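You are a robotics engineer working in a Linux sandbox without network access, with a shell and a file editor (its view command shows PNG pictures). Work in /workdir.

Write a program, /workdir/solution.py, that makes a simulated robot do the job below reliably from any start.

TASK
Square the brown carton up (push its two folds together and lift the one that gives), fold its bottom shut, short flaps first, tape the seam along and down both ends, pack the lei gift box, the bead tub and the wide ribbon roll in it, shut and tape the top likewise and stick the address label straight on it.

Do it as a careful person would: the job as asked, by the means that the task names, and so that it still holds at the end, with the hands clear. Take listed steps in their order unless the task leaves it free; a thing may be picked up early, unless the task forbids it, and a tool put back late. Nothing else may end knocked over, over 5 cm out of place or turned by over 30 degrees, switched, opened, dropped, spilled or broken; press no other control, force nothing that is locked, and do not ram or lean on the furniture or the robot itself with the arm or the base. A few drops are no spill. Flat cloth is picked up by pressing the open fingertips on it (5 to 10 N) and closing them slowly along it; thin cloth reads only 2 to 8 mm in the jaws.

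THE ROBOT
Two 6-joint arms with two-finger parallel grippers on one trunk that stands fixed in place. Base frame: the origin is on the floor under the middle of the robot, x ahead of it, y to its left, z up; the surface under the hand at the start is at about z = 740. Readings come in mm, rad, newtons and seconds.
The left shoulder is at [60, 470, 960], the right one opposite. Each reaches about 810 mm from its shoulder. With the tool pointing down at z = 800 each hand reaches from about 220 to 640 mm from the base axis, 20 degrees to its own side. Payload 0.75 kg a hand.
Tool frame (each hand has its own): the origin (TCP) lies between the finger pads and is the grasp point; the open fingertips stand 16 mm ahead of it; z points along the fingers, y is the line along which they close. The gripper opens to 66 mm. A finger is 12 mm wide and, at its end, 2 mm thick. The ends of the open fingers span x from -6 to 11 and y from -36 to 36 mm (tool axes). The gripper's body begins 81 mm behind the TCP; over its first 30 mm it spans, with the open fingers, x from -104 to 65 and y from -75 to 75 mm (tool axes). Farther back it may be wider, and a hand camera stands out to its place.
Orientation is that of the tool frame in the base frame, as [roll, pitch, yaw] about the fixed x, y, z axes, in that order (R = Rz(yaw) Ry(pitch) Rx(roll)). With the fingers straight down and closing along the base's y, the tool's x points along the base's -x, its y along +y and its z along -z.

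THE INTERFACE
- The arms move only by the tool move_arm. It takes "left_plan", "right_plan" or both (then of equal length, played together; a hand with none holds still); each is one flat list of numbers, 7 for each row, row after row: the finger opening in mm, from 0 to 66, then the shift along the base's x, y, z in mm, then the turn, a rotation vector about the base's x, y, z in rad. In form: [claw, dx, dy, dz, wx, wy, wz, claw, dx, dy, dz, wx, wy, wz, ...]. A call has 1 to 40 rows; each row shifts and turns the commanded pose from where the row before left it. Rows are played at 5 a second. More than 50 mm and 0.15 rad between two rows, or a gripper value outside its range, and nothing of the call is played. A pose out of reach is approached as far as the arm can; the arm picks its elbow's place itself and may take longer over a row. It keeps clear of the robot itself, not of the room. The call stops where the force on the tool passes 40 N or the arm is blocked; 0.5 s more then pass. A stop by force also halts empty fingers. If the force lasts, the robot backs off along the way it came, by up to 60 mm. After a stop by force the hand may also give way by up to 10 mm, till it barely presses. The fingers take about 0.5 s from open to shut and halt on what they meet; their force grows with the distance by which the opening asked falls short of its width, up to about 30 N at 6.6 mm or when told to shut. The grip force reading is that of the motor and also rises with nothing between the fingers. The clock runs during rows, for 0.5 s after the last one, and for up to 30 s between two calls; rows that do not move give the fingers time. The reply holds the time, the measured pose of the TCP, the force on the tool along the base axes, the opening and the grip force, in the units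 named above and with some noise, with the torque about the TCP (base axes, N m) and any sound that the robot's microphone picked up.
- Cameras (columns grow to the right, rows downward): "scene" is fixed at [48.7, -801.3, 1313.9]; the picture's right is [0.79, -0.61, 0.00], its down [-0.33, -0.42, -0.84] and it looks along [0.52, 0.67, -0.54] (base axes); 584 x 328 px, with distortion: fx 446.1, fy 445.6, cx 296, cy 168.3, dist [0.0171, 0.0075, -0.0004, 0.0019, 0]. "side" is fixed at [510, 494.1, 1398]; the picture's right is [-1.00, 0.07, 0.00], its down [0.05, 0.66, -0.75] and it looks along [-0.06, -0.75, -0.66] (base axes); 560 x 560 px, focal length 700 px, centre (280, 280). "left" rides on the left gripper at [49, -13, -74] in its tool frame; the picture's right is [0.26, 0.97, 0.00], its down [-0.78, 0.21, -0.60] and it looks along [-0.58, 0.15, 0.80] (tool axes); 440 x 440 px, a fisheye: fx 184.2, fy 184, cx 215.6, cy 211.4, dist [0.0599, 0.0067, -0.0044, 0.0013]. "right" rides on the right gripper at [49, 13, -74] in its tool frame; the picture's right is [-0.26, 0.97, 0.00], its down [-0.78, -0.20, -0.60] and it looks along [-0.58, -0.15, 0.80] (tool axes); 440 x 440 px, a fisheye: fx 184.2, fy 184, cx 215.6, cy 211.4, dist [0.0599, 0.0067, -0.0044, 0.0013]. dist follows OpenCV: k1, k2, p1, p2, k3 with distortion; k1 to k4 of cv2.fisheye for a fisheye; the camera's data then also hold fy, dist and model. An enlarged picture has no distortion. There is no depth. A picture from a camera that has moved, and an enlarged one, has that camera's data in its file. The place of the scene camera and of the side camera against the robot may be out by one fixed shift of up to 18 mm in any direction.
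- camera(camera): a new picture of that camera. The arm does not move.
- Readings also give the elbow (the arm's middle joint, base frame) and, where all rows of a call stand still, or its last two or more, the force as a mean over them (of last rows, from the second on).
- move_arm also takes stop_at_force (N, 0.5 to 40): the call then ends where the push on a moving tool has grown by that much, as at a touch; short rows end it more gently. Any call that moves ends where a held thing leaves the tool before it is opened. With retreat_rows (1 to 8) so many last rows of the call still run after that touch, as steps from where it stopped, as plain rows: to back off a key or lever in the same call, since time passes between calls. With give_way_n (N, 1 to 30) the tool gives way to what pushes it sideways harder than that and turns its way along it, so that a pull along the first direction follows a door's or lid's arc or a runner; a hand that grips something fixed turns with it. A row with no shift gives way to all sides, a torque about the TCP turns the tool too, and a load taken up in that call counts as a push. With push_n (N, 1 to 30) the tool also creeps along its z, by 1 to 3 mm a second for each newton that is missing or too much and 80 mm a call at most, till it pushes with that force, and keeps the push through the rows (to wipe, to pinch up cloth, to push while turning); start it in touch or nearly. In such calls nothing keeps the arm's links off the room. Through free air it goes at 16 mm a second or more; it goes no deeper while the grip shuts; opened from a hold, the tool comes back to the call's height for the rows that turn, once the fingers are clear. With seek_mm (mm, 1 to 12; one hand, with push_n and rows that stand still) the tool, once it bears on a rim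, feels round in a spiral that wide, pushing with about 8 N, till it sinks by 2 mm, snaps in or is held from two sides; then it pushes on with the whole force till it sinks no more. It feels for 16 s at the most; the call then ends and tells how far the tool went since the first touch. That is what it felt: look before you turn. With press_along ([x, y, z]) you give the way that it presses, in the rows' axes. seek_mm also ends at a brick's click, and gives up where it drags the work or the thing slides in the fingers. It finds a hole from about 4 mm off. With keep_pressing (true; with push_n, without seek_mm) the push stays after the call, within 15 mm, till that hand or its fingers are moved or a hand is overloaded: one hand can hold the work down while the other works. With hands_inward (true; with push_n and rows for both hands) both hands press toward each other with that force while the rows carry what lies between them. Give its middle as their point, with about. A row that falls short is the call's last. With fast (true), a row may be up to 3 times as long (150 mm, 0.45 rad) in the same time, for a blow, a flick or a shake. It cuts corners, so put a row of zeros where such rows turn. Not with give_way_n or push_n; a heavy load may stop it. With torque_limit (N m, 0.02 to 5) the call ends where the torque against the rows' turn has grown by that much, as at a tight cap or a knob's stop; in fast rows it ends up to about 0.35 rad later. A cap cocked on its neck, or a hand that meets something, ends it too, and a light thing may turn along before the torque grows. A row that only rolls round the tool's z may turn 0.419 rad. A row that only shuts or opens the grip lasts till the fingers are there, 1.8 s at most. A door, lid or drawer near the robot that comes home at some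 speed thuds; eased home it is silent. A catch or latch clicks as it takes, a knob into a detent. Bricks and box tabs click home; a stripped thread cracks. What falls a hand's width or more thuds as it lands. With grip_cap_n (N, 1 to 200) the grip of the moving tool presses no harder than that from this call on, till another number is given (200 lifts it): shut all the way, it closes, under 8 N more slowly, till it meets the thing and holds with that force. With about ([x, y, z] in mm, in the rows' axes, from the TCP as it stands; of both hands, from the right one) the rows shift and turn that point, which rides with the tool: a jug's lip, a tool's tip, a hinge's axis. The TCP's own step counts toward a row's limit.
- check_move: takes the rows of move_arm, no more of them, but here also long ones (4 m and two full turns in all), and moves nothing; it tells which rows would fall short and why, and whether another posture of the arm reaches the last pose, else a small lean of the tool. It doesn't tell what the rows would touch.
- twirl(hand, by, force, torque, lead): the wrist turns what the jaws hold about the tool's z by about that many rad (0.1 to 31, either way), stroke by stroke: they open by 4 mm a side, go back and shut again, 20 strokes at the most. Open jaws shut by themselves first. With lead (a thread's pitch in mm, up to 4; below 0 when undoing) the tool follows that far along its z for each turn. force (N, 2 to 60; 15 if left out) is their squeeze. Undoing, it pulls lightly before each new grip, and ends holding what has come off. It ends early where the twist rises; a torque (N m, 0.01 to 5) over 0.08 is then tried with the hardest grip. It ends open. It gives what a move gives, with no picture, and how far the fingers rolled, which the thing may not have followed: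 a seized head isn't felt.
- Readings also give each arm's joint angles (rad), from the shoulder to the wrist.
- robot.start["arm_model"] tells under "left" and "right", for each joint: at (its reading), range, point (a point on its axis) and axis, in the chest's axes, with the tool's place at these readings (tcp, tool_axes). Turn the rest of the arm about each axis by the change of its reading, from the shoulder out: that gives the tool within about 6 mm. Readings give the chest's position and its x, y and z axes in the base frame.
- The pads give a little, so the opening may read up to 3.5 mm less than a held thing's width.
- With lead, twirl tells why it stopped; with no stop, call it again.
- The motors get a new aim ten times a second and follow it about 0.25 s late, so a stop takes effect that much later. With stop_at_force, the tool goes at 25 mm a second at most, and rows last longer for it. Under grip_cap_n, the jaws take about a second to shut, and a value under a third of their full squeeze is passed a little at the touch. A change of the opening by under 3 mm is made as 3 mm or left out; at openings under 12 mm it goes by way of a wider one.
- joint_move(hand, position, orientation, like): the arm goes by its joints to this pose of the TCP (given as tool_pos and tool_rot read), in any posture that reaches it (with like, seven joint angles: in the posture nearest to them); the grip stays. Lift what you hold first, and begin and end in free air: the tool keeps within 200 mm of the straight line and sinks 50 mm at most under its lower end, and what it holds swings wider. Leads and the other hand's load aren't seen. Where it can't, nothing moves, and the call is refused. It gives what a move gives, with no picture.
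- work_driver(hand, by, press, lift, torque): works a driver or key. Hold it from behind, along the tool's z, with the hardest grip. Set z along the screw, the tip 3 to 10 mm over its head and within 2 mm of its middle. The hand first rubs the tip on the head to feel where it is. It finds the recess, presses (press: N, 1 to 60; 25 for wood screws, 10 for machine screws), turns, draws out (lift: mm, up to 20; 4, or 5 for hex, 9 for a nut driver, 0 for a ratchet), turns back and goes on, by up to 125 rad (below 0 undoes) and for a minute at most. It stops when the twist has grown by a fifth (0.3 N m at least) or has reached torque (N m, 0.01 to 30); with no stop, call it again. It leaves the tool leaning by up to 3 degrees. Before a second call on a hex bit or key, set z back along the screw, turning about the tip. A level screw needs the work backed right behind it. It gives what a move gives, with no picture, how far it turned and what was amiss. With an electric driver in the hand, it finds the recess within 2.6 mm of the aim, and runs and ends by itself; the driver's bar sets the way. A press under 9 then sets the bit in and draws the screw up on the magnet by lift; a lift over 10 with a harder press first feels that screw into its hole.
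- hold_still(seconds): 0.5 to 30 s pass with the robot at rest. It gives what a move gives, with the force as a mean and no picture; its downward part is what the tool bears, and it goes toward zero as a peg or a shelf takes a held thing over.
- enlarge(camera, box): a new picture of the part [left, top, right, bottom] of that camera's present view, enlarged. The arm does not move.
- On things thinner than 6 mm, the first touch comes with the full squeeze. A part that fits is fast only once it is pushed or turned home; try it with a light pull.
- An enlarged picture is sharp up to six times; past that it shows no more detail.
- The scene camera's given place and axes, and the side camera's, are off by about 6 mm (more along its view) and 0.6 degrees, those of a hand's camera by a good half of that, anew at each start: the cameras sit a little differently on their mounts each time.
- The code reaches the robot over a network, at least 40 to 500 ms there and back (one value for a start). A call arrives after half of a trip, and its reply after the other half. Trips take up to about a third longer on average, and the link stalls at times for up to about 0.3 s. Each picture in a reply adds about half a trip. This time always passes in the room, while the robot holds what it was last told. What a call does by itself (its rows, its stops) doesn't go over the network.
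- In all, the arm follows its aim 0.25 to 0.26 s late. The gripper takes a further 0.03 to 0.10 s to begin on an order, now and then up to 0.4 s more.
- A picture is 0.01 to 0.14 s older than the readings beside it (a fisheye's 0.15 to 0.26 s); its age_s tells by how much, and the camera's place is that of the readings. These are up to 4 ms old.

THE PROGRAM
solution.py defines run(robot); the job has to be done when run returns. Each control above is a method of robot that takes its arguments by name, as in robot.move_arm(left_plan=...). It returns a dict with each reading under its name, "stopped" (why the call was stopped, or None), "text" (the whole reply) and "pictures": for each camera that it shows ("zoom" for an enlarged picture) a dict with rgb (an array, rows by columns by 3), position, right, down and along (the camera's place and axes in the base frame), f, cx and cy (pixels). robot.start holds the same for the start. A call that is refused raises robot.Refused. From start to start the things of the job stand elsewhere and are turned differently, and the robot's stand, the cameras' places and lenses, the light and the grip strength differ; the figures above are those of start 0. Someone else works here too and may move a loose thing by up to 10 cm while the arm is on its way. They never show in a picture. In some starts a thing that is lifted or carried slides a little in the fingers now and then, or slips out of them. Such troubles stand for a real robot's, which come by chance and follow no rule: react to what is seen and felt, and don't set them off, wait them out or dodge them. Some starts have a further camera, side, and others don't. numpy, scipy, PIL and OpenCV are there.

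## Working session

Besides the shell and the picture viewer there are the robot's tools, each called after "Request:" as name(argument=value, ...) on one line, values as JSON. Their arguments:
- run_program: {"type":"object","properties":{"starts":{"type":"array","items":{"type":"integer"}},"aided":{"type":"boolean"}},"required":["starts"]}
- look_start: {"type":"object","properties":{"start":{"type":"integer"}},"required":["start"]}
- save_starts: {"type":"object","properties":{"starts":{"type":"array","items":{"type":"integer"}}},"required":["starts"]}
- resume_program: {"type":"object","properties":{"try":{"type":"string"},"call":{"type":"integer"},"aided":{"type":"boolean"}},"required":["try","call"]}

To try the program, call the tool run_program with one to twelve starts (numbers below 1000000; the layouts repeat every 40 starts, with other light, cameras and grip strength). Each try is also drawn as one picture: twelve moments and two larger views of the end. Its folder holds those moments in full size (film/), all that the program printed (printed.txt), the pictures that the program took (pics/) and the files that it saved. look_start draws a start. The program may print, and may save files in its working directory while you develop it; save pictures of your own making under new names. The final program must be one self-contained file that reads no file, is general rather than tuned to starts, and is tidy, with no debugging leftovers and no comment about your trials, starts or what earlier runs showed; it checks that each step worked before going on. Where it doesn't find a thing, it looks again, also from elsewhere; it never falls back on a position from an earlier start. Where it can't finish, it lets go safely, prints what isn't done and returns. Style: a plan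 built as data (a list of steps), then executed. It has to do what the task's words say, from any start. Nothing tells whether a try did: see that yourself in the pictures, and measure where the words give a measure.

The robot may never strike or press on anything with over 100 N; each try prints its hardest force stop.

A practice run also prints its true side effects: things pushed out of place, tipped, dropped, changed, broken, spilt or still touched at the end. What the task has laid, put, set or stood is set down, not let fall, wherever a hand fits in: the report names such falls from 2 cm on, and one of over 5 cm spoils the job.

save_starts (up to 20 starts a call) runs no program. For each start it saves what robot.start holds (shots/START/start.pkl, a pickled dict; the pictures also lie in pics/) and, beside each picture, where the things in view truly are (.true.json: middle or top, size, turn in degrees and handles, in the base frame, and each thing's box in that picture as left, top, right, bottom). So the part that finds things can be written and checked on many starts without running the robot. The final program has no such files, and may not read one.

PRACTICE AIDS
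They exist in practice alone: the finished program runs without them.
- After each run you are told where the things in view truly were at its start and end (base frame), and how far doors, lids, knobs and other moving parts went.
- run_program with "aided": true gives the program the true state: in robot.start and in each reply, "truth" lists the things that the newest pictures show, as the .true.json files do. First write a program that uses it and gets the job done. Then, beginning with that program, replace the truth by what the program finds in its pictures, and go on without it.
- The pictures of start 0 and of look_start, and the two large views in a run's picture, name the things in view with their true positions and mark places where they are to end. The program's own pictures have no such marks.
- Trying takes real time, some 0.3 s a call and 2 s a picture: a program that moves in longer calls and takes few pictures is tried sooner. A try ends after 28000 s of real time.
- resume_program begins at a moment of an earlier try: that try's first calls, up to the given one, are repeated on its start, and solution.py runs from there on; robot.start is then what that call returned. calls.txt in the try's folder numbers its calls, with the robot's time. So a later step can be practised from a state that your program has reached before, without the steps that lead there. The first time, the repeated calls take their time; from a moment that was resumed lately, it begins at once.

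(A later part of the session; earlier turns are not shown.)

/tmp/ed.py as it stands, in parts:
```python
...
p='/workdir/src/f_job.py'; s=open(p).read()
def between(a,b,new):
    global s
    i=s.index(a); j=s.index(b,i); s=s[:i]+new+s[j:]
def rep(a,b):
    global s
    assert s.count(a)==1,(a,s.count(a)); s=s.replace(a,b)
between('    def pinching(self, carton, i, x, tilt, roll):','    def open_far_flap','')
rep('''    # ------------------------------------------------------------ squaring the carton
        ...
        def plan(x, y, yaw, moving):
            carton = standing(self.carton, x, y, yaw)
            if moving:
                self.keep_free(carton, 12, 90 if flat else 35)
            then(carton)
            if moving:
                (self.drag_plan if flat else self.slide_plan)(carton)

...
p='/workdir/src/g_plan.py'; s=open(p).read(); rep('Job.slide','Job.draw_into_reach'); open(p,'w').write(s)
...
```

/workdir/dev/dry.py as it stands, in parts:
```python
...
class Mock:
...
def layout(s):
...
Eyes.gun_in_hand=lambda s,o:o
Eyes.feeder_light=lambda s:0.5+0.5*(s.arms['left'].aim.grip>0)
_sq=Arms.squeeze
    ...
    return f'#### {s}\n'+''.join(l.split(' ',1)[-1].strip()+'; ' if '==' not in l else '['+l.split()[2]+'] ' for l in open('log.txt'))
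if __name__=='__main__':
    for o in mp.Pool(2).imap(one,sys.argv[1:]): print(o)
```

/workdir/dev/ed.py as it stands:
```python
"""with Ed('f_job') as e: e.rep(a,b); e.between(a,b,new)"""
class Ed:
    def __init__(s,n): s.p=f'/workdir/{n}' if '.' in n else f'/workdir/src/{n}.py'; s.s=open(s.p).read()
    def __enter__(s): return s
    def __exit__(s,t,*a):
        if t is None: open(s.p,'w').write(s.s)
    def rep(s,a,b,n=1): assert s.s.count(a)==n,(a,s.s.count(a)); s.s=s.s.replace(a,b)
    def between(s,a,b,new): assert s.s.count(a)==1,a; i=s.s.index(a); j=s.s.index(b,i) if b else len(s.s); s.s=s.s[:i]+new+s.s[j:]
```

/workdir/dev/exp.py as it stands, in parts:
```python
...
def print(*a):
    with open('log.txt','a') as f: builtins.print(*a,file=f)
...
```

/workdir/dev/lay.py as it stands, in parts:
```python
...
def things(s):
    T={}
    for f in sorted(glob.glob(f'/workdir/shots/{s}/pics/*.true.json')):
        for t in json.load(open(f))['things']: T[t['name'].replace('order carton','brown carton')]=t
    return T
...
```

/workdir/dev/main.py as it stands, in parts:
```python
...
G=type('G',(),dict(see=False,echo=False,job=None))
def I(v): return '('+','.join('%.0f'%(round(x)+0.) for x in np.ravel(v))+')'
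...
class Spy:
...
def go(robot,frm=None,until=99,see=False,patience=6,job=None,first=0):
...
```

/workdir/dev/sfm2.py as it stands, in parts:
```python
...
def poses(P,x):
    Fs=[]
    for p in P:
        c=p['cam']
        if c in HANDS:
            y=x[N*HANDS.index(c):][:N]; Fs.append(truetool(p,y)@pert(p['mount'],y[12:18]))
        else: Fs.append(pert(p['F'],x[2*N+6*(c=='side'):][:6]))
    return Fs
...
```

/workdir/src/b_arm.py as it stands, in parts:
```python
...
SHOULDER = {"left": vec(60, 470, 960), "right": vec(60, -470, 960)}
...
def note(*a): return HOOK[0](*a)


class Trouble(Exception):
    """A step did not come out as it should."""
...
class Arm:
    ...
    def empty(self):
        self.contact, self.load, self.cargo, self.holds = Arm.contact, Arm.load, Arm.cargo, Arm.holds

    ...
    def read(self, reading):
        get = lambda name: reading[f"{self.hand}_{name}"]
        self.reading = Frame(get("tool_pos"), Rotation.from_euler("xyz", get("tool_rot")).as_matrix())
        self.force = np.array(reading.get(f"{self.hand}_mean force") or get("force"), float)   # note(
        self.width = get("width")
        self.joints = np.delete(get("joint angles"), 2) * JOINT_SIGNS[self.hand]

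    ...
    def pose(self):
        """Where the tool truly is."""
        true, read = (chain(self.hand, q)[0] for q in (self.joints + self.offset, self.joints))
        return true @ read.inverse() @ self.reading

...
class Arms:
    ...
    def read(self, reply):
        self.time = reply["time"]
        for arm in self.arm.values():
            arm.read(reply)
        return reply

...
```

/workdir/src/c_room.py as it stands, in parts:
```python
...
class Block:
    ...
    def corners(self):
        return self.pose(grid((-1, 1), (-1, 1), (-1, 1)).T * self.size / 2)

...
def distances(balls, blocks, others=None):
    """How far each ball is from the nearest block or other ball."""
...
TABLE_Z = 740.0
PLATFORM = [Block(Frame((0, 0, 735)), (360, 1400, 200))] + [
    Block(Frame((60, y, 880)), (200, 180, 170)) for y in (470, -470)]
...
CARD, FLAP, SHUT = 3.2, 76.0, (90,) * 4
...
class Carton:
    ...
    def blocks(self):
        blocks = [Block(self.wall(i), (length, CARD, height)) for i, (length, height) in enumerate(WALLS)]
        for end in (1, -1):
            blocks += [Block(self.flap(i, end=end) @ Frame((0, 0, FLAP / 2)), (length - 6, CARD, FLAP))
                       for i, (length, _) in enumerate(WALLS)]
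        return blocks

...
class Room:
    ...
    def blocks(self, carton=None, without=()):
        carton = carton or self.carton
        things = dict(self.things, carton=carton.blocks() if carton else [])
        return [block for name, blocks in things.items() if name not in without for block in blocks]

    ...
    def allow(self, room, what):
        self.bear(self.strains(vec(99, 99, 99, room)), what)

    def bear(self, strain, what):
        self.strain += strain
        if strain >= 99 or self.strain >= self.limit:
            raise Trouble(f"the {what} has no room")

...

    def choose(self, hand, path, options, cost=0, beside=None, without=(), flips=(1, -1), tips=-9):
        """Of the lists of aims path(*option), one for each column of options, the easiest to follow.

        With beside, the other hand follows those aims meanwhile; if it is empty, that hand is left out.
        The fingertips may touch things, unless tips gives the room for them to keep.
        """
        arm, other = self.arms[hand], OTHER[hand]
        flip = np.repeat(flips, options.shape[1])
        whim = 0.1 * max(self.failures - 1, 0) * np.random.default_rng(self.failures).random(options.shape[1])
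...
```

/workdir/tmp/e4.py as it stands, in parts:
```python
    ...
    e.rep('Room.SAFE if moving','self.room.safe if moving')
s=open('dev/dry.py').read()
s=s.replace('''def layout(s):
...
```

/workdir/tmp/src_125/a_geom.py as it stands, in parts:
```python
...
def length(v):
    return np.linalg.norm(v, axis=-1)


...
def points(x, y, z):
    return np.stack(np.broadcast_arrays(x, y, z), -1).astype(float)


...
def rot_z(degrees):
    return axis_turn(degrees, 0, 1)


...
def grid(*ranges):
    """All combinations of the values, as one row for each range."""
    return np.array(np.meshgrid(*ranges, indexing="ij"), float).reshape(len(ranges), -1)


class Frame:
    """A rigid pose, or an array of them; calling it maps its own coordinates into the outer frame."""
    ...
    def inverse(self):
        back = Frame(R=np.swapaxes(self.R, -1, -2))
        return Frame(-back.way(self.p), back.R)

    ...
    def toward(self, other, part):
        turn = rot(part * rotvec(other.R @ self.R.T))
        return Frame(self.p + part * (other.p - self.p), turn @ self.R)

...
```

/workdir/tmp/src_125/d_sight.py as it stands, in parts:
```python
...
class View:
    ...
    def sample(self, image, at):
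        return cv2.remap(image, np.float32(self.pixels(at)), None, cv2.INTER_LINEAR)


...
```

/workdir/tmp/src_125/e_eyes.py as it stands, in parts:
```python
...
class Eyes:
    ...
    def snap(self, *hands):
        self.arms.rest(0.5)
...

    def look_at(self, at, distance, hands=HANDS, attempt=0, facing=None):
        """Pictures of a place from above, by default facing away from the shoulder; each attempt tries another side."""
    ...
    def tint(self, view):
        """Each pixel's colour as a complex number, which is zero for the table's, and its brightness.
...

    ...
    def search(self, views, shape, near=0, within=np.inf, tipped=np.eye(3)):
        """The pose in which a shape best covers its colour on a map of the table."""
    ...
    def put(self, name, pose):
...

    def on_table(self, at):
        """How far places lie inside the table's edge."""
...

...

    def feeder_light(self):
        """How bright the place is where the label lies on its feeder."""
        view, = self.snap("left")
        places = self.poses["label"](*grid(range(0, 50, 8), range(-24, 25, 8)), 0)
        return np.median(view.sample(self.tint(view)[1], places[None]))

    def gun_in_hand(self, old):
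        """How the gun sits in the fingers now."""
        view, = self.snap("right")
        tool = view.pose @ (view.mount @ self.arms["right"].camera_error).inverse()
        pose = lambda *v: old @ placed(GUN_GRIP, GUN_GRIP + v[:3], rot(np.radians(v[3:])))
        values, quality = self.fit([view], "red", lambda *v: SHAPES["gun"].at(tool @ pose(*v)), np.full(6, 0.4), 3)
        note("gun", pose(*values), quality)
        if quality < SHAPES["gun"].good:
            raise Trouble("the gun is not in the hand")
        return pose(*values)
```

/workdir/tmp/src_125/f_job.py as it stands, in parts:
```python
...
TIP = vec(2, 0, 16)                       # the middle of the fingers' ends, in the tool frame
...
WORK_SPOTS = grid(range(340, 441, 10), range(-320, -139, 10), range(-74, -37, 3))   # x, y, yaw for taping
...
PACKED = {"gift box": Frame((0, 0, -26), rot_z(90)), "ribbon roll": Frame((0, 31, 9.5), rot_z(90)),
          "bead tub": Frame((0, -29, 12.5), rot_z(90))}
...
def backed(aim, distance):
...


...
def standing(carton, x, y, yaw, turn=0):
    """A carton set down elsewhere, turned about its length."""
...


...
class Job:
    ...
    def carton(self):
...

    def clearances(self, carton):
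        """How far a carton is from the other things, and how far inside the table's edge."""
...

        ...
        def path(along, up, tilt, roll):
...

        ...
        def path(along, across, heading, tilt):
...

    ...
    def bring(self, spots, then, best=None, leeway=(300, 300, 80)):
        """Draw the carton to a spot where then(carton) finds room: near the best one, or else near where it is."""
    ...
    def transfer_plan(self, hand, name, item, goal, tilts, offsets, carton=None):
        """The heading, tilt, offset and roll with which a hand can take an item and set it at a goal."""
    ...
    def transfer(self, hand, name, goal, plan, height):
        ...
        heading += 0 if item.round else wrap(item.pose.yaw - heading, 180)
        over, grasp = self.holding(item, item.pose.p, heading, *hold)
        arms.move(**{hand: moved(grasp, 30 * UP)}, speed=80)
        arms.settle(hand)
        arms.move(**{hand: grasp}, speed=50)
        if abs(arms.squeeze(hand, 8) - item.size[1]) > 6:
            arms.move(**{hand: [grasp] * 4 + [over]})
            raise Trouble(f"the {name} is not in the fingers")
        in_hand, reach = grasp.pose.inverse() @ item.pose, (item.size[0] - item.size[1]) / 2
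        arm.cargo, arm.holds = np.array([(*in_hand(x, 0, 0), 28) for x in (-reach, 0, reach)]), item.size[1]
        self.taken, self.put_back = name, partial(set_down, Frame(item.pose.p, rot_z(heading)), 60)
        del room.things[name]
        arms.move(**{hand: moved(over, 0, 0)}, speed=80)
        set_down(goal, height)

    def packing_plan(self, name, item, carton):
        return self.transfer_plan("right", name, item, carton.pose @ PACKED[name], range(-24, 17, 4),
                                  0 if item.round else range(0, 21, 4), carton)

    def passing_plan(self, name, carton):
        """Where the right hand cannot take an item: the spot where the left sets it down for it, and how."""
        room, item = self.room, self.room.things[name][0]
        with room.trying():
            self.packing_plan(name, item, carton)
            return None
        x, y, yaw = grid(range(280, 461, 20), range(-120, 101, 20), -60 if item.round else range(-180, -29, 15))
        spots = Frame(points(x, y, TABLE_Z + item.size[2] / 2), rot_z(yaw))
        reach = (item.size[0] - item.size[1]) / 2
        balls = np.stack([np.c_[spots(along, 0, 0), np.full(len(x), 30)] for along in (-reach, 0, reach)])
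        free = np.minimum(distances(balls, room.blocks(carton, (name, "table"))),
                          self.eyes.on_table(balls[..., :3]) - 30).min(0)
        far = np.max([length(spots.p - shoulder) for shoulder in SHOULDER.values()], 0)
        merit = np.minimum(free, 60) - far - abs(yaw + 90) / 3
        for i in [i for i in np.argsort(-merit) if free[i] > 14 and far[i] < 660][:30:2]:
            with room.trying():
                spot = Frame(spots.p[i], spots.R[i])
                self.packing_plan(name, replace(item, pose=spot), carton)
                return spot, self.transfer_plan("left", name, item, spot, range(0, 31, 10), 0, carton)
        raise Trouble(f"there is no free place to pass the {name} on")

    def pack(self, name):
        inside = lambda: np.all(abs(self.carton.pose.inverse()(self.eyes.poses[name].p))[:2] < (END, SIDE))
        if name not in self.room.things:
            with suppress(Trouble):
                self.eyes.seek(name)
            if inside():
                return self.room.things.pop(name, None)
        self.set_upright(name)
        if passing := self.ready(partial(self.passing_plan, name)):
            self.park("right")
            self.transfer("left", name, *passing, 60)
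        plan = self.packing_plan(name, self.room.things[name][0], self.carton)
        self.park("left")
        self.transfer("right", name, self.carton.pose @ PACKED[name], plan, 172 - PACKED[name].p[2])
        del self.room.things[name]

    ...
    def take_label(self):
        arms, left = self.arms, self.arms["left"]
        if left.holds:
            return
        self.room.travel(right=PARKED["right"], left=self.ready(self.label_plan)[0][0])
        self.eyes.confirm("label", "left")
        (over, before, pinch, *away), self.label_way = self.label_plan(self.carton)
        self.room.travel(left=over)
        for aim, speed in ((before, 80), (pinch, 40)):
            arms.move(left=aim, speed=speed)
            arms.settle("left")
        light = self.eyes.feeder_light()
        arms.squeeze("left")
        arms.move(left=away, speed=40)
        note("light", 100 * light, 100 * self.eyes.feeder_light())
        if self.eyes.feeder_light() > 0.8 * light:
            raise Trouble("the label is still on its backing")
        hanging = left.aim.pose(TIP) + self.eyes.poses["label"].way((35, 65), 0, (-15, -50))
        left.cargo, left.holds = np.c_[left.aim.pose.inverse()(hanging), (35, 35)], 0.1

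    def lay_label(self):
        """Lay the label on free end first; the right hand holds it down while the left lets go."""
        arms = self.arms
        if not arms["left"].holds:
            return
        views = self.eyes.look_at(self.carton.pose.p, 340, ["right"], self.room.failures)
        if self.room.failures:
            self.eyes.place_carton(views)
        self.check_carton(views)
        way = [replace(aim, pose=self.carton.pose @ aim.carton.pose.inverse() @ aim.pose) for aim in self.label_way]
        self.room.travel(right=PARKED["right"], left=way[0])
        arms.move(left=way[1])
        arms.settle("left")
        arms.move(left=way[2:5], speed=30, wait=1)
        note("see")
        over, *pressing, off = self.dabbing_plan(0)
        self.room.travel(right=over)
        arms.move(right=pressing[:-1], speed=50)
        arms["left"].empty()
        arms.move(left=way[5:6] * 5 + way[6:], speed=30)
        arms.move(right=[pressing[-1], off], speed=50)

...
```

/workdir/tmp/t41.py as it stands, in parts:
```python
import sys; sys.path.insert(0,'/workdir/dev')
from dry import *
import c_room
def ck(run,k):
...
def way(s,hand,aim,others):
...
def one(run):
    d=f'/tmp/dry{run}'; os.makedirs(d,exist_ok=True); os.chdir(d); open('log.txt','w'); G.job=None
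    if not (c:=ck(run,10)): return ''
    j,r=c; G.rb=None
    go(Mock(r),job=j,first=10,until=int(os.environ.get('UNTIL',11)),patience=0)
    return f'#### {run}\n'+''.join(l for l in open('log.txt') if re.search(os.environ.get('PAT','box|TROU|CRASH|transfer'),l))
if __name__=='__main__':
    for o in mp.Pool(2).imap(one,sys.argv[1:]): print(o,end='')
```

View /workdir/tmp/m.png

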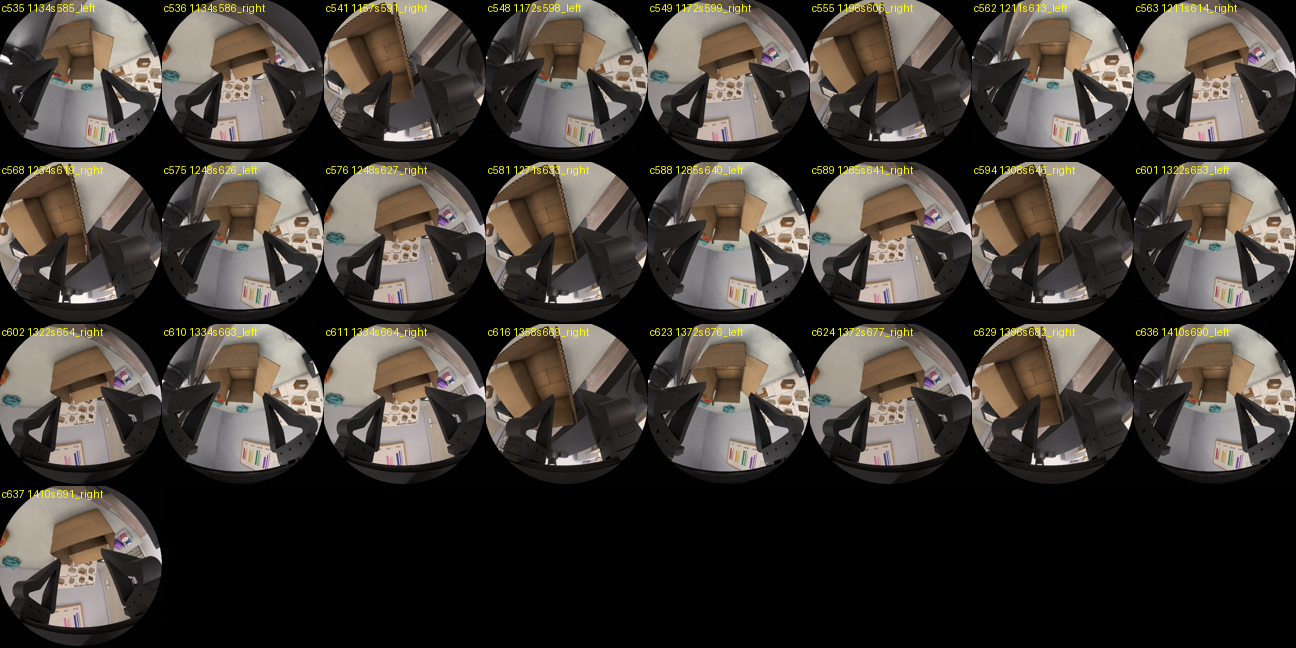

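```bash
cd /workdir && cat > tmp/t42.py <<'EOF'
import re,glob,numpy as np,collections
R=collections.defaultdict(list); N=collections.defaultdict(list)
for f in glob.glob('/workdir/runs/12[234]_*/log.txt'):
    k=0; goal=None; n=0
    for l in open(f):
        if m:=re.search(r'== (\d+) ',l): N[k].append(n); k=int(m[1]); n=0
        if m:=re.search(r'spot bring \((-?\d+),(-?\d+),(-?\d+),1\)',l): goal=np.array(m.groups(),float); n+=1
        elif goal is not None and (m:=re.search(r'plac \((-?\d+),(-?\d+),(-?\d+)\)',l)): R[k].append(np.array(m.groups(),float)-goal); goal=None
np.set_printoptions(precision=1,suppress=True)
for k in sorted(R): r=np.array(R[k]); print(k,len(r),'med',np.median(r,0),'sd',r.std(0),'slides',np.bincount(N[k]))
EOF
python3 tmp/t42.py
```

```text
2 35 med [2. 1. 1.] sd [3.4 2.1 3.2] slides [ 7 26  2  0  0  1]
3 40 med [-3.  -3.   0.5] sd [39.8 29.3 14.1] slides [ 1 34]
5 35 med [0. 1. 1.] sd [2.3 2.1 0.8] slides [ 0 35]
6 5 med [-3.  2.  0.] sd [3.  2.  0.5] slides [30  5]
8 37 med [ 0. -2.  1.] sd [3.3 2.1 1.8] slides [ 0 34  0  1]
9 43 med [0. 0. 0.] sd [24.5 16.4 17. ] slides [ 0 33  0  0  0  1]
10 19 med [-1.  0.  1.] sd [2.4 2.  0.7] slides [15 19]
11 8 med [-1.  -0.5  0. ] sd [1.5 1.9 0.5] slides [26  6  1]
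13 20 med [ 0. -1.  0.] sd [2.2 1.7 0.9] slides [13 20]
14 21 med [0. 0. 0.] sd [1.3 1.8 0.7] slides [21  9  1]
15 2 med [-0.5  0.   1. ] sd [0.5 2.  1. ] slides [29  2]
```

```bash
cd /workdir && cat > tmp/e9.py <<'EOF'
from ed import *
with Ed('c_room') as e:
    e.rep('''    def choose(self, hand, path''','''    def easiest(self, plan, options, what):
        """What plan(option) gives for the option with which it is the least awkward."""
        before, limit, found = self.strain, self.limit, []
        for option in options:
            self.strain = before
            with suppress(Trouble):
                found = [plan(option), self.strain]
                self.limit = self.strain - 0.05
        self.strain, self.limit = before, limit
        self.bear(found[1] - before if found else 99, what)
        return found[0]

    def choose(self, hand, path''')
with Ed('f_job') as e:
    e.rep('''def pinching(''','''def wrapping(item, pose, heights=(0,)):
    """Balls that cover one of the goods in a pose, or so high above that."""
    reach = 0 if item.round else item.size[0] / 2 - 17
    centres = np.array([pose(along, 0, height) for along in (-reach, 0, reach) for height in heights])
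    return np.concatenate([centres, np.full_like(centres[..., :1], 37)], -1)


def pinching(''')
    e.rep('''        in_hand, reach = grasp.pose.inverse() @ item.pose, (item.size[0] - item.size[1]) / 2
        arm.cargo, arm.holds = np.array([(*in_hand(x, 0, 0), 28) for x in (-reach, 0, reach)]), item.size[1]
''','''        arm.cargo, arm.holds = wrapping(item, grasp.pose.inverse() @ item.pose) + (0, 0, 0, 6), item.size[1]
''')
    e.between('''    def packing_plan(''','''    def pack(self''','''    def packing_plan(self, name, item, carton):
        self.room.allow(distances(wrapping(item, item.pose, (60, 120)), carton.blocks()).min() - 8, name)
        return self.transfer_plan("right", name, item, carton.pose @ PACKED[name], range(-24, 17, 4),
                                  0 if item.round else range(0, 21, 4), carton)

    def passing_plan(self, name, carton):
        """The spot where the left hand sets an item down for the right, and how; None if that is not needed."""
        def passing(i):
            if i is None:
                return self.packing_plan(name, item, carton) is None or None
            spot = Frame(spots.p[i], spots.R[i])
            room.bear(2, name)
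            room.allow(free[i] - 10, name)
            self.packing_plan(name, replace(item, pose=spot), carton)
            return spot, self.transfer_plan("left", name, item, spot, range(0, 31, 10), 0, carton)

        room, item = self.room, self.room.things[name][0]
        x, y, yaw = grid(range(280, 461, 20), range(-120, 101, 20), -60 if item.round else range(-180, -29, 15))
        spots = Frame(points(x, y, TABLE_Z + item.size[2] / 2), rot_z(yaw))
        balls = wrapping(item, spots, (0, 60, 120))
        free = np.minimum(distances(balls, room.blocks(carton, (name, "table"))),
                          self.eyes.on_table(balls[..., :3]) - 37).min(0)
        far = np.max([length(spots.p - shoulder) for shoulder in SHOULDER.values()], 0)
        merit = np.minimum(free, 50) - far - abs(yaw + 90) / 3
        candidates = [i for i in np.argsort(-merit) if free[i] > 2 and far[i] < 660]
        return room.easiest(passing, [None, *candidates[:8], *candidates[8:40:4]], name)

''')
    e.rep('''                return self.packing_plan(name, item, carton) is None or None
''','''                self.packing_plan(name, item, carton)
                return None
''')
    e.rep('''        light = self.eyes.feeder_light()
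''','''        light = self.eyes.feeder_light(*self.eyes.snap("left"))
''')
    e.between('''        note("light"''','''    def lay_label''','''        hanging = left.aim.pose(TIP) + self.eyes.poses["label"].way((35, 65), 0, (-15, -50))
        left.cargo, left.holds = np.c_[left.aim.pose.inverse()(hanging), (35, 35)], 0.1
        if not self.eyes.sees_bare_feeder(light):
            left.empty()
            raise Trouble("the label is still on its backing")

''')
with Ed('e_eyes') as e:
    e.between('''    def feeder_light''','''    def gun_in_hand''','''    def feeder_light(self, view):
        """How bright the place is where the label lies on its feeder."""
        places = self.poses["label"](*grid(range(0, 50, 8), range(-24, 25, 8)), 0)
        return np.median(view.sample(self.tint(view)[1], places[None]))

    def sees_bare_feeder(self, light):
        """Whether that place has got darker. The right hand looks too, as the label in the left may hide it."""
        return (self.feeder_light(*self.snap("left")) < 0.8 * light
                or self.feeder_light(*self.look_at(self.poses["label"].p, 300, ["right"])) < 0.7 * light)

''')
s=open('dev/dry.py').read()
s=s.replace('''Eyes.feeder_light=lambda s:0.5+0.5*(s.arms['left'].aim.grip>0)''','''Eyes.feeder_light=lambda s,*v:0.5+0.5*(sys._getframe(1).f_code.co_name=='take_label' or s.arms['right'].aim.pose.p[1]<-460)''')
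open('dev/dry.py','w').write(s)
s=open('tmp/t41.py').read()
s=s.replace('''    if not (c:=ck(run,10)): return ''
    j,r=c; G.rb=None
''','''    j,r=layout(run); G.rb=None; j.eyes.put('gun',Frame((420,-680,769))); j.gun_place=j.eyes.poses['gun']
    c=replace(j.carton,pose=Frame((400,-200,792),rot_z(-45)),angle=90,upper=(0,0,0,0),lower=SHUT); j.room.carton=c
    j.room.carton=c=standing(c,*min(WORK_SPOTS.T[::7],key=lambda s:abs(s-(390,-230,-44))@(1,1,3)+99*(j.clearances(standing(c,*s))[0]<12)))
    rnd=np.random.default_rng(0); _sl=Job.slide
    def sl(goal):
        _sl(j,goal); j.room.carton=standing(goal,*(np.r_[goal.pose.p[:2],goal.pose.yaw]+rnd.normal(0,(2.5,2.5,1))))
    j.slide=sl
''').replace('first=10','first=9').replace("'UNTIL',11","'UNTIL',13")
s=s.replace('''    return f'#### {run}\\n'+''','''    L=open('log.txt').read()
    return f'{run}: box '+' '.join(re.findall(r'box (-?\\d+)',L))+' | '+' '.join(re.findall(r'spot bring (\\S+ \\S+ \\S+)',L)).replace(',0)',')').replace(',1)',')M')+' '+''.join(re.findall(r'(?:TROU|CRASH).*',L))[:300]+'\\n'
    return f'#### {run}\\n'+''')
open('tmp/t41.py','w').write(s)
EOF
PYTHONPATH=dev python3 tmp/e9.py; time python3 tmp/t41.py 120_start7 120_start5 120_start0 120_start1 124_start70 122_start16 2>&1 | cut -c1-500
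```

```text
120_start7: box  | (400,-230,-41) s1.1 0s CRASH ['go:111', 'save:98'] AttributeError("Can't get local object 'one.<locals>.sl'")
120_start5: box  | (400,-230,-41) s1.1 0s CRASH ['go:111', 'save:98'] AttributeError("Can't get local object 'one.<locals>.sl'")
120_start0: box  | (340,-240,-38)M s1.9 10s (340,-240,-37) s1.9 0s CRASH ['go:111', 'save:98'] AttributeError("Can't get local object 'one.<locals>.sl'")
120_start1: box  | (400,-230,-41) s2.1 0s CRASH ['go:111', 'save:98'] AttributeError("Can't get local object 'one.<locals>.sl'")
124_start70: box  | (400,-230,-41) s1.7 0s CRASH ['go:111', 'save:98'] AttributeError("Can't get local object 'one.<locals>.sl'")
122_start16: box  | (400,-230,-41) s1.2 0s CRASH ['go:111', 'save:98'] AttributeError("Can't get local object 'one.<locals>.sl'")
real	0m14.812s
user	0m22.150s
sys	0m0.099s
```

```bash
cd /workdir && sed -i 's/^import c_room/import c_room,main; main.save=lambda k:0/' tmp/t41.py; time python3 tmp/t41.py 120_start7 120_start5 120_start0 120_start1 124_start70 122_start16 2>&1 | cut -c1-500
```

```text
120_start7: box 26 26 81 30 81 24 | (400,-230,-41) s1.1 0s (400,-230,-41) s3.1 1s (400,-230,-41) s2.1 1s (400,-230,-41) s2.6 1s 
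120_start5: box 38 33 78 38 78 33 | (400,-230,-41) s1.1 0s (400,-230,-41) s3.6 1s (400,-230,-41) s2.2 1s (400,-230,-41) s2.6 1s 
120_start0: box 26 31 46 20 | (340,-240,-38)M s1.9 10s (340,-240,-37) s1.9 0s (420,-270,-47)M s3.1 12s (420,-271,-47) s3.1 1s (420,-271,-47) s0.5 0s (420,-271,-47) s0.6 0s 
120_start1: box 13 13 48 77 16 | (400,-230,-41) s2.1 0s (400,-230,-41) s5.7 1s (400,-230,-41) s0.5 0s (400,-230,-41) s3.0 1s 
124_start70: box 38 33 77 13 79 20 | (400,-230,-41) s1.7 0s (410,-290,-53)M s7.1 4s (410,-290,-52) s5.4 1s (410,-290,-52) s2.1 1s (410,-290,-52) s2.6 1s 
122_start16: box 27 26 78 38 78 33 | (400,-230,-41) s1.2 0s (400,-230,-41) s3.2 1s (400,-230,-41) s2.2 1s (400,-230,-41) s2.6 1s 
real	0m33.058s
user	0m59.906s
sys	0m0.100s
```

```bash
cd /workdir && cat > tmp/all40.txt <<'EOF'
120_start0 120_start1 120_start2 120_start3 120_start4 120_start5 120_start6 120_start7 123_start8 120_start9 123_start10 120_start11 120_start12 120_start13 122_start14 123_start15 122_start16 122_start17 122_start18 122_start19 123_start20 122_start21 122_start22 122_start23 122_start24 123_start25 122_start26 123_start27 122_start28 122_start29 123_start30 123_start31 123_start32 123_start33 123_start34 123_start35 124_start36 124_start37 124_start38 124_start39
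EOF
time timeout 570 python3 tmp/t41.py $(cat tmp/all40.txt) 2>&1 | sed -E 's/\([-0-9,]*\)//g; s/ [0-9]+s / /g; s/12._start//' | cut -c1-200
```

```text
0: box 26 31 46 20 | M s1.9  s1.9 M s3.1  s3.1  s0.5  s0.6 
1: box 13 13 48 77 16 |  s2.1  s5.7  s0.5  s3.0 
2: box 26 26 92 17 92 31 |  s2.1  s3.0  s2.1  s2.6 
3: box 71 40 78 37 62 31 |  s1.2  s5.1  s2.6  s2.8 
4: box 55 30 102 20 104 30 |  s1.7  s2.9  s2.1  s2.6 
5: box 38 33 78 38 78 33 |  s1.1  s3.6  s2.2  s2.6 
6: box 45 33 35 42 | M s2.0  s2.0 M s5.5  s5.4  s0.8  s0.6 
7: box 26 26 81 30 81 24 |  s1.1  s3.1  s2.1  s2.6 
8: box 34 33 96 33 71 29 |  s2.6  s2.9  s2.1  s2.6 
9: box 33 32 38 72 21 |  s3.6  s3.7  s0.1  s2.6 
10: box 55 30 100 20 104 30 |  s3.3  s2.9  s2.1  s2.6 
11: box 37 60 26 |  s3.5  s1.1  s3.2  s0.6 
12: box 26 26 82 29 85 28 |  s1.4 M s3.5  s3.5  s2.1  s2.6 
13: box 26 25 77 13 79 20 |  s2.0 M s3.7  s3.7  s2.1  s2.6 
14: box 27 27 97 46 99 30 |  s2.4 M s3.1  s3.1  s2.2  s2.6 
15: box 34 34 114 24 115 27 |  s2.4 M s3.0  s3.0  s2.1  s2.6 
16: box 27 26 78 38 78 33 |  s1.2  s3.2  s2.2  s2.6 
17: box 21 23 48 77 16 |  s2.3  s4.9  s0.5  s2.8 
18: box 41 27 92 33 71 29 |  s1.2  s2.9  s2.1  s2.6 
19: box 23 23 44 77 16 |  s2.6  s5.2  s0.3  s2.8 
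20: box 68 36 102 20 104 30 |  s2.6  s2.9  s2.1  s2.6 
21: box 26 26 52 92 31 |  s1.2  s3.4  s1.9  s2.6 
22: box 25 25 93 44 95 26 |  s2.6 M s3.3  s3.3  s2.2  s2.6 
23: box 23 23 41 50 16 |  s3.3  s5.8  s0.2  s3.2 
24: box 27 26 81 30 81 24 |  s2.4  s3.1  s2.1  s2.6 
25: box 43 34 47 44 20 |  s2.5  s5.3  s0.5  s3.0 
26: box 41 27 97 33 71 29 |  s1.1  s2.9  s2.1  s2.6 
27: box 67 36 103 20 104 30 |  s1.2  s2.9  s2.1  s2.6 
28: box 25 25 58 29 45 |  s1.6 M s3.5  s3.5  s2.1  s0.8 
29: box 41 27 123 24 115 45 |  s1.3  s2.9  s2.0  s2.6 
30: box 32 31 78 32 80 29 |  s1.7 M s5.2  s5.2  s2.1  s2.6 
31: box 34 33 94 33 71 29 |  s2.2  s2.9  s2.1  s2.6 
32: box 23 26 81 30 81 24 |  s1.2  s3.1  s2.1  s2.6 
33: box 65 31 92 17 92 31 |  s2.0  s2.9  s2.1  s2.6 
34: box 30 30 44 81 26 |  s1.8 M s3.3  s3.3  s0.1  s2.6 
35: box 41 27 96 33 71 29 |  s1.6  s2.9  s2.1  s2.6 
36: box 53 30 81 30 123 45 |  s1.1  s2.9  s2.1  s2.6 
37: box 41 27 96 33 71 29 |  s1.2  s2.9  s2.1  s2.6 
38: box 28 27 97 33 71 29 |  s1.6  s2.9  s2.1  s2.6 
39: box 20 68 25 40 | M s1.7  s1.6  s3.2 M s2.1  s2.1  s0.8 
real	4m15.974s
user	8m8.942s
sys	0m0.570s
```

```bash
cd /workdir && cat > tmp/t43.py <<'EOF'
"""displaced carton: can bring() recover?"""
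import sys; sys.path.insert(0,'/workdir/dev')
from dry import *
import main; main.save=lambda k:0
STAGES={'spread':((0,0,0,0),SHUT,9),'pack':((-12,0,-53,0),SHUT,10),'short':((-12,0,-53,0),SHUT,13),'far':((-12,92,-53,92),SHUT,14),'near':((-12,92,43,92),SHUT,15),'tape':((52,92,52,92),SHUT,16),'label':(SHUT,SHUT,17),'bshort':((0,0,0,0),(0,0,0,0),4),'btape':((52,92,52,92),(0,0,0,0),7),'over':(SHUT,(0,0,0,0),8)}
def one(a):
    run,stage,seed=a; d=f'/tmp/dry{run}_{stage}_{seed}'; os.makedirs(d,exist_ok=True); os.chdir(d); open('log.txt','w'); G.job=None
    j,r=layout(run); G.rb=None; j.eyes.put('gun',Frame((420,-680,769))); j.gun_place=j.eyes.poses['gun']; up,low,k=STAGES[stage]; rnd=np.random.default_rng(seed)
    if k>12:
        for n in PACKED: del j.room.things[n]
    c=replace(j.carton,pose=Frame((400,-200,792),rot_z(-45)),angle=90,upper=up,lower=low)
    for _ in range(999):
        dd=rnd.uniform((-100,-100,-32),(100,100,32)); p=np.array((385,-200,-47))+dd; j.room.carton=standing(c,*p)
        if length(dd[:2])<100 and j.clearances(j.carton)[0]>3 and j.eyes.on_table(j.carton.pose.p)>45 and distances(np.c_[np.concatenate([b.corners() for b in j.carton.blocks()]),np.zeros(96)],PLATFORM).min()>3: break
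    t=time.process_time(); go(Mock(r),job=j,first=k,until=k+1,patience=0)
    L=open('log.txt').read()
    return f'{run} {stage} {seed} {I(p)}: '+' '.join(re.findall(r'spot bring (\S+)',L)).replace(',0)',')').replace(',1)',')M')+' '+''.join(re.findall(r'(?:TROU|CRASH|BAD).*',L))[:100]+' %.0fs'%(time.process_time()-t)+' '+' '.join(f'{a}:{b}' for a,b in re.findall(r"'(\w+:\w+)': \((\d+)",L) if 'keep' not in a)+'\n'
if __name__=='__main__':
    A=open('/workdir/tmp/all40.txt').read().split(); rnd=np.random.default_rng(1); lo,hi=map(int,sys.argv[1:3])
    for o in mp.Pool(2).imap(one,[(A[(s*7+len(st))%40],st,s) for st in sys.argv[3:] for s in range(lo,hi)]): print(o,end='',flush=True)
EOF
time timeout 570 python3 tmp/t43.py 0 10 pack tape 2>&1 | cut -c1-330
```

```text
120_start4 pack 0 (412,-246,-76): (412,-246,-76)  2s 
120_start11 pack 1 (475,-238,-52): (475,-238,-52)  1s 
122_start18 pack 2 (337,-240,-27): (337,-240,-27)  2s 
123_start25 pack 3 (401,-281,-51): (401,-281,-51)  2s 
123_start32 pack 4 (474,-198,-17): (474,-198,-17)  2s 
124_start39 pack 5 (342,-289,-54): (342,-289,-54)  2s 
120_start6 pack 6 (393,-231,-55): (340,-320,-53)M (340,-320,-53)  9s 
120_start13 pack 7 (410,-121,-29): (410,-290,-53)M (410,-290,-53)  6s 
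123_start20 pack 8 (443,-126,-54): (443,-126,-54)  2s 
123_start27 pack 9 (459,-243,-40): (459,-243,-40)  2s 
120_start4 tape 0 (412,-246,-76): (360,-190,-47)M (360,-190,-47)  10s 
120_start11 tape 1 (475,-238,-52): (350,-210,-47)M (350,-210,-47)  15s 
122_start18 tape 2 (337,-240,-27): (360,-190,-47)M (360,-190,-47)  10s 
123_start25 tape 3 (401,-281,-51): (350,-190,-47)M (350,-190,-47)  12s 
real	9m30.010s
user	0m0.311s
sys	0m0.068s
```

```bash
cd /workdir; pkill -f t43.py; for f in $(ls -d runs/1[12]?_*/log.txt); do awk -v f=$f '/== /{s=$3} /TROUBLE/ && /not where|does not look/{print f, "step", s, $0}' $f; done | cut -c1-130 | sed 's/runs.//;s/.log.txt//'; tail -n2 /tmp/dry*_tape_[45]/log.txt | cut -c1-300
```

```text
110_start6 step 2 203 TROUBLE the carton does not look as it should ['square:355', 'find_carton:291'] 
111_start27 step 2 179 TROUBLE the carton does not look as it should ['square:356', 'find_carton:291'] 
111_start33 step 3 184 TROUBLE the carton does not look as it should ['stand_on_end:410', 'find_carton:291'] 
111_start33 step 3 201 TROUBLE the carton does not look as it should ['stand_on_end:410', 'find_carton:291'] 
111_start6 step 2 204 TROUBLE the carton does not look as it should ['square:356', 'find_carton:291'] 
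115_start11 step 6 268 TROUBLE the carton is not where it was ['tape:804', 'ready:254', 'bring:247', 'slide:222', 'ap
115_start33 step 2 179 TROUBLE the carton does not look as it should ['square:369', 'find_carton:308'] 
115_start33 step 2 196 TROUBLE the carton does not look as it should ['square:359', 'find_carton:308'] 
115_start33 step 2 213 TROUBLE the carton does not look as it should ['square:359', 'find_carton:308'] 
117_start0 step 7 370 TROUBLE the gun was not where it had been ['tape:834', 'take_gun:744', 'grip_gun:698', 'confirm
117_start13 step 2 216 TROUBLE the carton does not look as it should ['square:381', 'find_carton:315'] 
117_start13 step 2 232 TROUBLE the carton does not look as it should ['square:371', 'find_carton:315'] 
117_start13 step 2 248 TROUBLE the carton does not look as it should ['square:371', 'find_carton:315'] 
119_start1 step 7 339 TROUBLE the carton is not where it was ['tape:800', 'approach:140'] 
119_start1 step 7 370 TROUBLE the carton is not where it was ['tape:800', 'approach:140'] 
119_start3 step 7 350 TROUBLE the carton is not where it was ['tape:800', 'approach:140'] 
119_start3 step 7 370 TROUBLE the carton is not where it was ['tape:796', 'ready:267', 'bring:260', 'slide:235', 'app
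119_start5 step 11 565 TROUBLE the ribbon roll was not where it had been ['pack:640', 'transfer:592', 'confirm:263'] 
119_start5 step 11 584 TROUBLE the ribbon roll was not where it had been ['pack:640', 'transfer:592', 'confirm:263'] 
119_start6 step 7 397 TROUBLE the carton is not where it was ['tape:800', 'approach:140'] 
122_start14 step 16 800 TROUBLE the gun was not where it had been ['tape:895', 'take_gun:794', 'grip_gun:739', 'confi
122_start18 step 11 592 TROUBLE the ribbon roll was not where it had been ['pack:722', 'transfer:669', 'confirm:308']
122_start26 step 10 525 TROUBLE the gift box was not where it had been ['pack:722', 'transfer:669', 'confirm:308'] 
123_start27 step 10 521 TROUBLE the gift box was not where it had been ['pack:722', 'transfer:669', 'confirm:311'] 
123_start32 step 10 522 TROUBLE the gift box was not where it had been ['pack:722', 'transfer:669', 'confirm:311'] 
123_start33 step 10 653 TROUBLE the gift box was not where it had been ['pack:722', 'transfer:669', 'confirm:311'] 
124_start60 step 9 629 TROUBLE the carton is not where it was ['spread_flaps:586', 'ready:330', 'bring:323', 'slide:2
==> /tmp/dry123_start32_tape_4/log.txt <==
0 == 16 tape the top t0 23:41

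==> /tmp/dry124_start39_tape_5/log.txt <==
51 cam (322,-85,169) (103,30,0,220)
51 END t162 23:42
```

```bash
cd /workdir && cat > tmp/t44.py <<'EOF'
import sys; sys.path.insert(0,'/workdir/dev')
from dry import *
os.chdir('/tmp'); j,r=layout('120_start7'); G.job=j; G.rb=Spy(Mock(r)); j.arms.robot=G.rb; G.spot=True
j.eyes.put('gun',Frame((420,-680,769)))
def test(up,hand,i,options,start,goal=(360,-200,-47)):
    c=replace(j.carton,pose=Frame((400,-200,792),rot_z(-45)),angle=90,upper=up,lower=SHUT); j.room.carton=a=standing(c,*start); b=standing(c,*goal)
    stages=[replace(a,pose=a.pose.toward(b.pose,t)) for t in (0,.5,1)]
    def path(reach,*hold):
        first,*_,last=aims=[pinching(c,i,*hold,reach) for c in stages]
        return [backed(first,65)]+aims+[backed(last,65)]
    j.room.strain=0
    try: j.room.choose(hand,path,options,options[0]/20,[]); return '%4.1f'%j.room.strain
    except Trouble: return ' x%d '%j.room.margins.argmin()
S=[(321,-264,-14),(474,-198,-17),(330,-170,-20),(450,-280,-20),(450,-130,-75),(320,-280,-75),(470,-250,-75),(320,-150,-75),(400,-110,-20),(380,-300,-15)]
H=(52,92,52,92); P=(-12,0,-53,0); F=(-12,92,43,92)
for name,up,hand,i,o in [('P r0',P,'right',0,grid(32,0,range(0,26,5),(0,180))),('P r0+',P,'right',0,grid(32,(-60,-30,0,30,60),range(-25,46,10),(0,180))),('P r1',P,'right',1,grid(32,0,range(-25,26,10),(0,180))),('P l3',P,'left',3,grid(32,0,range(-25,26,10),(0,180))),
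  ('F r0+',F,'right',0,grid(32,(-60,-30,0,30,60),range(-25,46,10),(0,180))),
  ('H r2',H,'right',2,grid((48,56),(-85,-92),range(-75,-44,10),(0,180))),('H r2+',H,'right',2,grid((48,56),(-85,-92),range(-95,-14,10),(0,180))),('H r0',H,'right',0,grid((48,56),(85,92),range(15,96,10),(0,180))),('H l2',H,'left',2,grid((48,56),(85,92),range(15,96,10),(0,180))),('H l0',H,'left',0,grid((48,56),(-85,-92),range(-95,-14,10),(0,180)))]:
    print(name.ljust(6),*[test(up,hand,i,o,s) for s in S])
EOF
python3 tmp/t44.py
```

```text
P r0    0.0  0.0  0.0  0.0  0.0  0.0  0.0  0.0  0.0  0.0
P r0+   0.0  0.0  0.0  0.0  0.0  0.0  0.0  0.0  0.0  0.0
P r1    0.0  0.0  0.0  0.0  0.0  0.0  0.0  0.0  0.0  0.0
P l3    x0   x0   x0   x0   x0   x0   x0   x0   x0   x0 
F r0+   0.0  0.0  0.0  0.0  0.0  0.0  0.0  0.0  0.0  0.0
H r2    0.1  x0   0.0  x0   0.0  0.0  0.0  0.0  2.1  0.4
H r2+   0.1  2.3  0.0  2.0  0.0  0.0  0.0  0.0  1.4  0.4
H r0    x2   x0   x2   x0   1.5  1.5  1.5  1.5  x0   x2 
H l2    x2   x2   4.2  x2   0.2  0.0  0.7  0.0  0.1  x0 
H l0    4.9  1.0  1.2  x0   0.1  0.1  0.9  0.1  0.1  x0 
```

```bash
cd /workdir; ls src; wc -l src/*; diff -q <(cat tmp/src_125/f_job.py) src/f_job.py; grep -n "def slide_plan" -A60 src/f_job.py
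```

```text
__pycache__
a_geom.py
b_arm.py
c_room.py
d_sight.py
e_eyes.py
f_job.py
g_plan.py
      0 src/__pycache__
    112 src/a_geom.py
    305 src/b_arm.py
    328 src/c_room.py
     92 src/d_sight.py
    425 src/e_eyes.py
   1034 src/f_job.py
     56 src/g_plan.py
   2352 total
Files /dev/fd/63 and src/f_job.py differ
291:    def slide_plan(self, goal):
292-        def path(reach, *hold):
293-            first, *_, last = aims = [pinching(carton, i, *hold, reach) for carton in stages]
294-            return [backed(first, 65)] + aims + [backed(last, 65)]
295-
296-        stages = self.stages_to(goal)
297-        if goal.pose.R[2, 2] < 0.5:
298-            i, options = 1, grid((44, 50, 56), (-40, -20, 0), range(40, 61, 5), (0, 180))
299-        elif goal.upper[0] > 25:
300-            i, options = 2, grid((48, 56), (-85, -92), range(-75, -44, 10), (0, 180))
301-        else:
302-            i, options = 0, grid(32, 0, range(0, 26, 5), (0, 180))
303-        return self.room.choose("right", path, options, options[0] / 20, [])
304-
305-    def slide(self, goal):
306-        """Pinch a flap of the squared carton and draw it over the table."""
307-        over, *way, away = self.slide_plan(goal)
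308-        self.park("left")
309-        self.approach(right=over)
310-        self.arms.move(right=way[0], speed=70)
311-        self.pinch("right", 15)
312-        self.arms.move(right=[moved(aim, 3 * UP, 0) for aim in way], speed=60, turn=25)
313-        self.arms.settle("right", within=3)
314-        self.arms.move(right=[moved(way[-1], 0, 0)] + way[-1:] * 3 + [away])
315-        self.room.carton = goal
316-
317-    def bring(self, spots, then, best=None, leeway=(300, 300, 80)):
318-        """Draw the carton to a spot where then(carton) finds room: near the best one, or else near where it is."""
319-        def plan(x, y, yaw, moving):
320-            carton = standing(self.carton, x, y, yaw)
321-            if moving:
322-                self.keep_free(carton, *(0, 90) if flat else ())
323-            self.room.least = self.room.safe if moving else Room.BARE
324-            then(carton)
325-            self.room.least = Room.BARE
326-            if moving:
327-                (self.drag_plan if pressing else self.slide_plan)(carton)
328-
329-        flat = self.carton.angle < 9
330-        pressing = flat or self.carton.upper == SHUT
331-        for attempt in range(5):
332-            here = vec(*self.carton.pose.p[:2], self.carton.pose.yaw)
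333-            choices = np.c_[[*here, 0], np.r_[spots, np.ones_like(spots[:1])]]
334-            cost = choices[3] * (length((choices[:3].T - (best or here)) / leeway) + (0.6 if flat else 2) + attempt)
335-            *spot, moving = self.room.best_spot(plan, choices, cost, 150 if flat else 45)
336-            if not moving:
337-                return
338-            (self.drag if pressing else self.slide)(standing(self.carton, *spot))
339-            self.eyes.find_carton()
340-        raise Trouble("the carton does not slide")
341-
342-    def ready(self, *plans):
343-        """Look at the standing carton, see to it that it is where some plans work, and give the first of them."""
344-        self.eyes.find_carton()
345-        self.bring(WORK_SPOTS, lambda carton: [plan(carton) for plan in plans[::-1]], WORK_SPOT, WORK_LEEWAY)
346-        return plans[0](self.carton)
347-
348-    # ------------------------------------------------------------ squaring the carton
349-
350-    def pin_plan(self, carton):
351-        """How the left hand pins the lowest flap, which stands out a little from the one on it,wc: src/__pycache__: Is a directory
```

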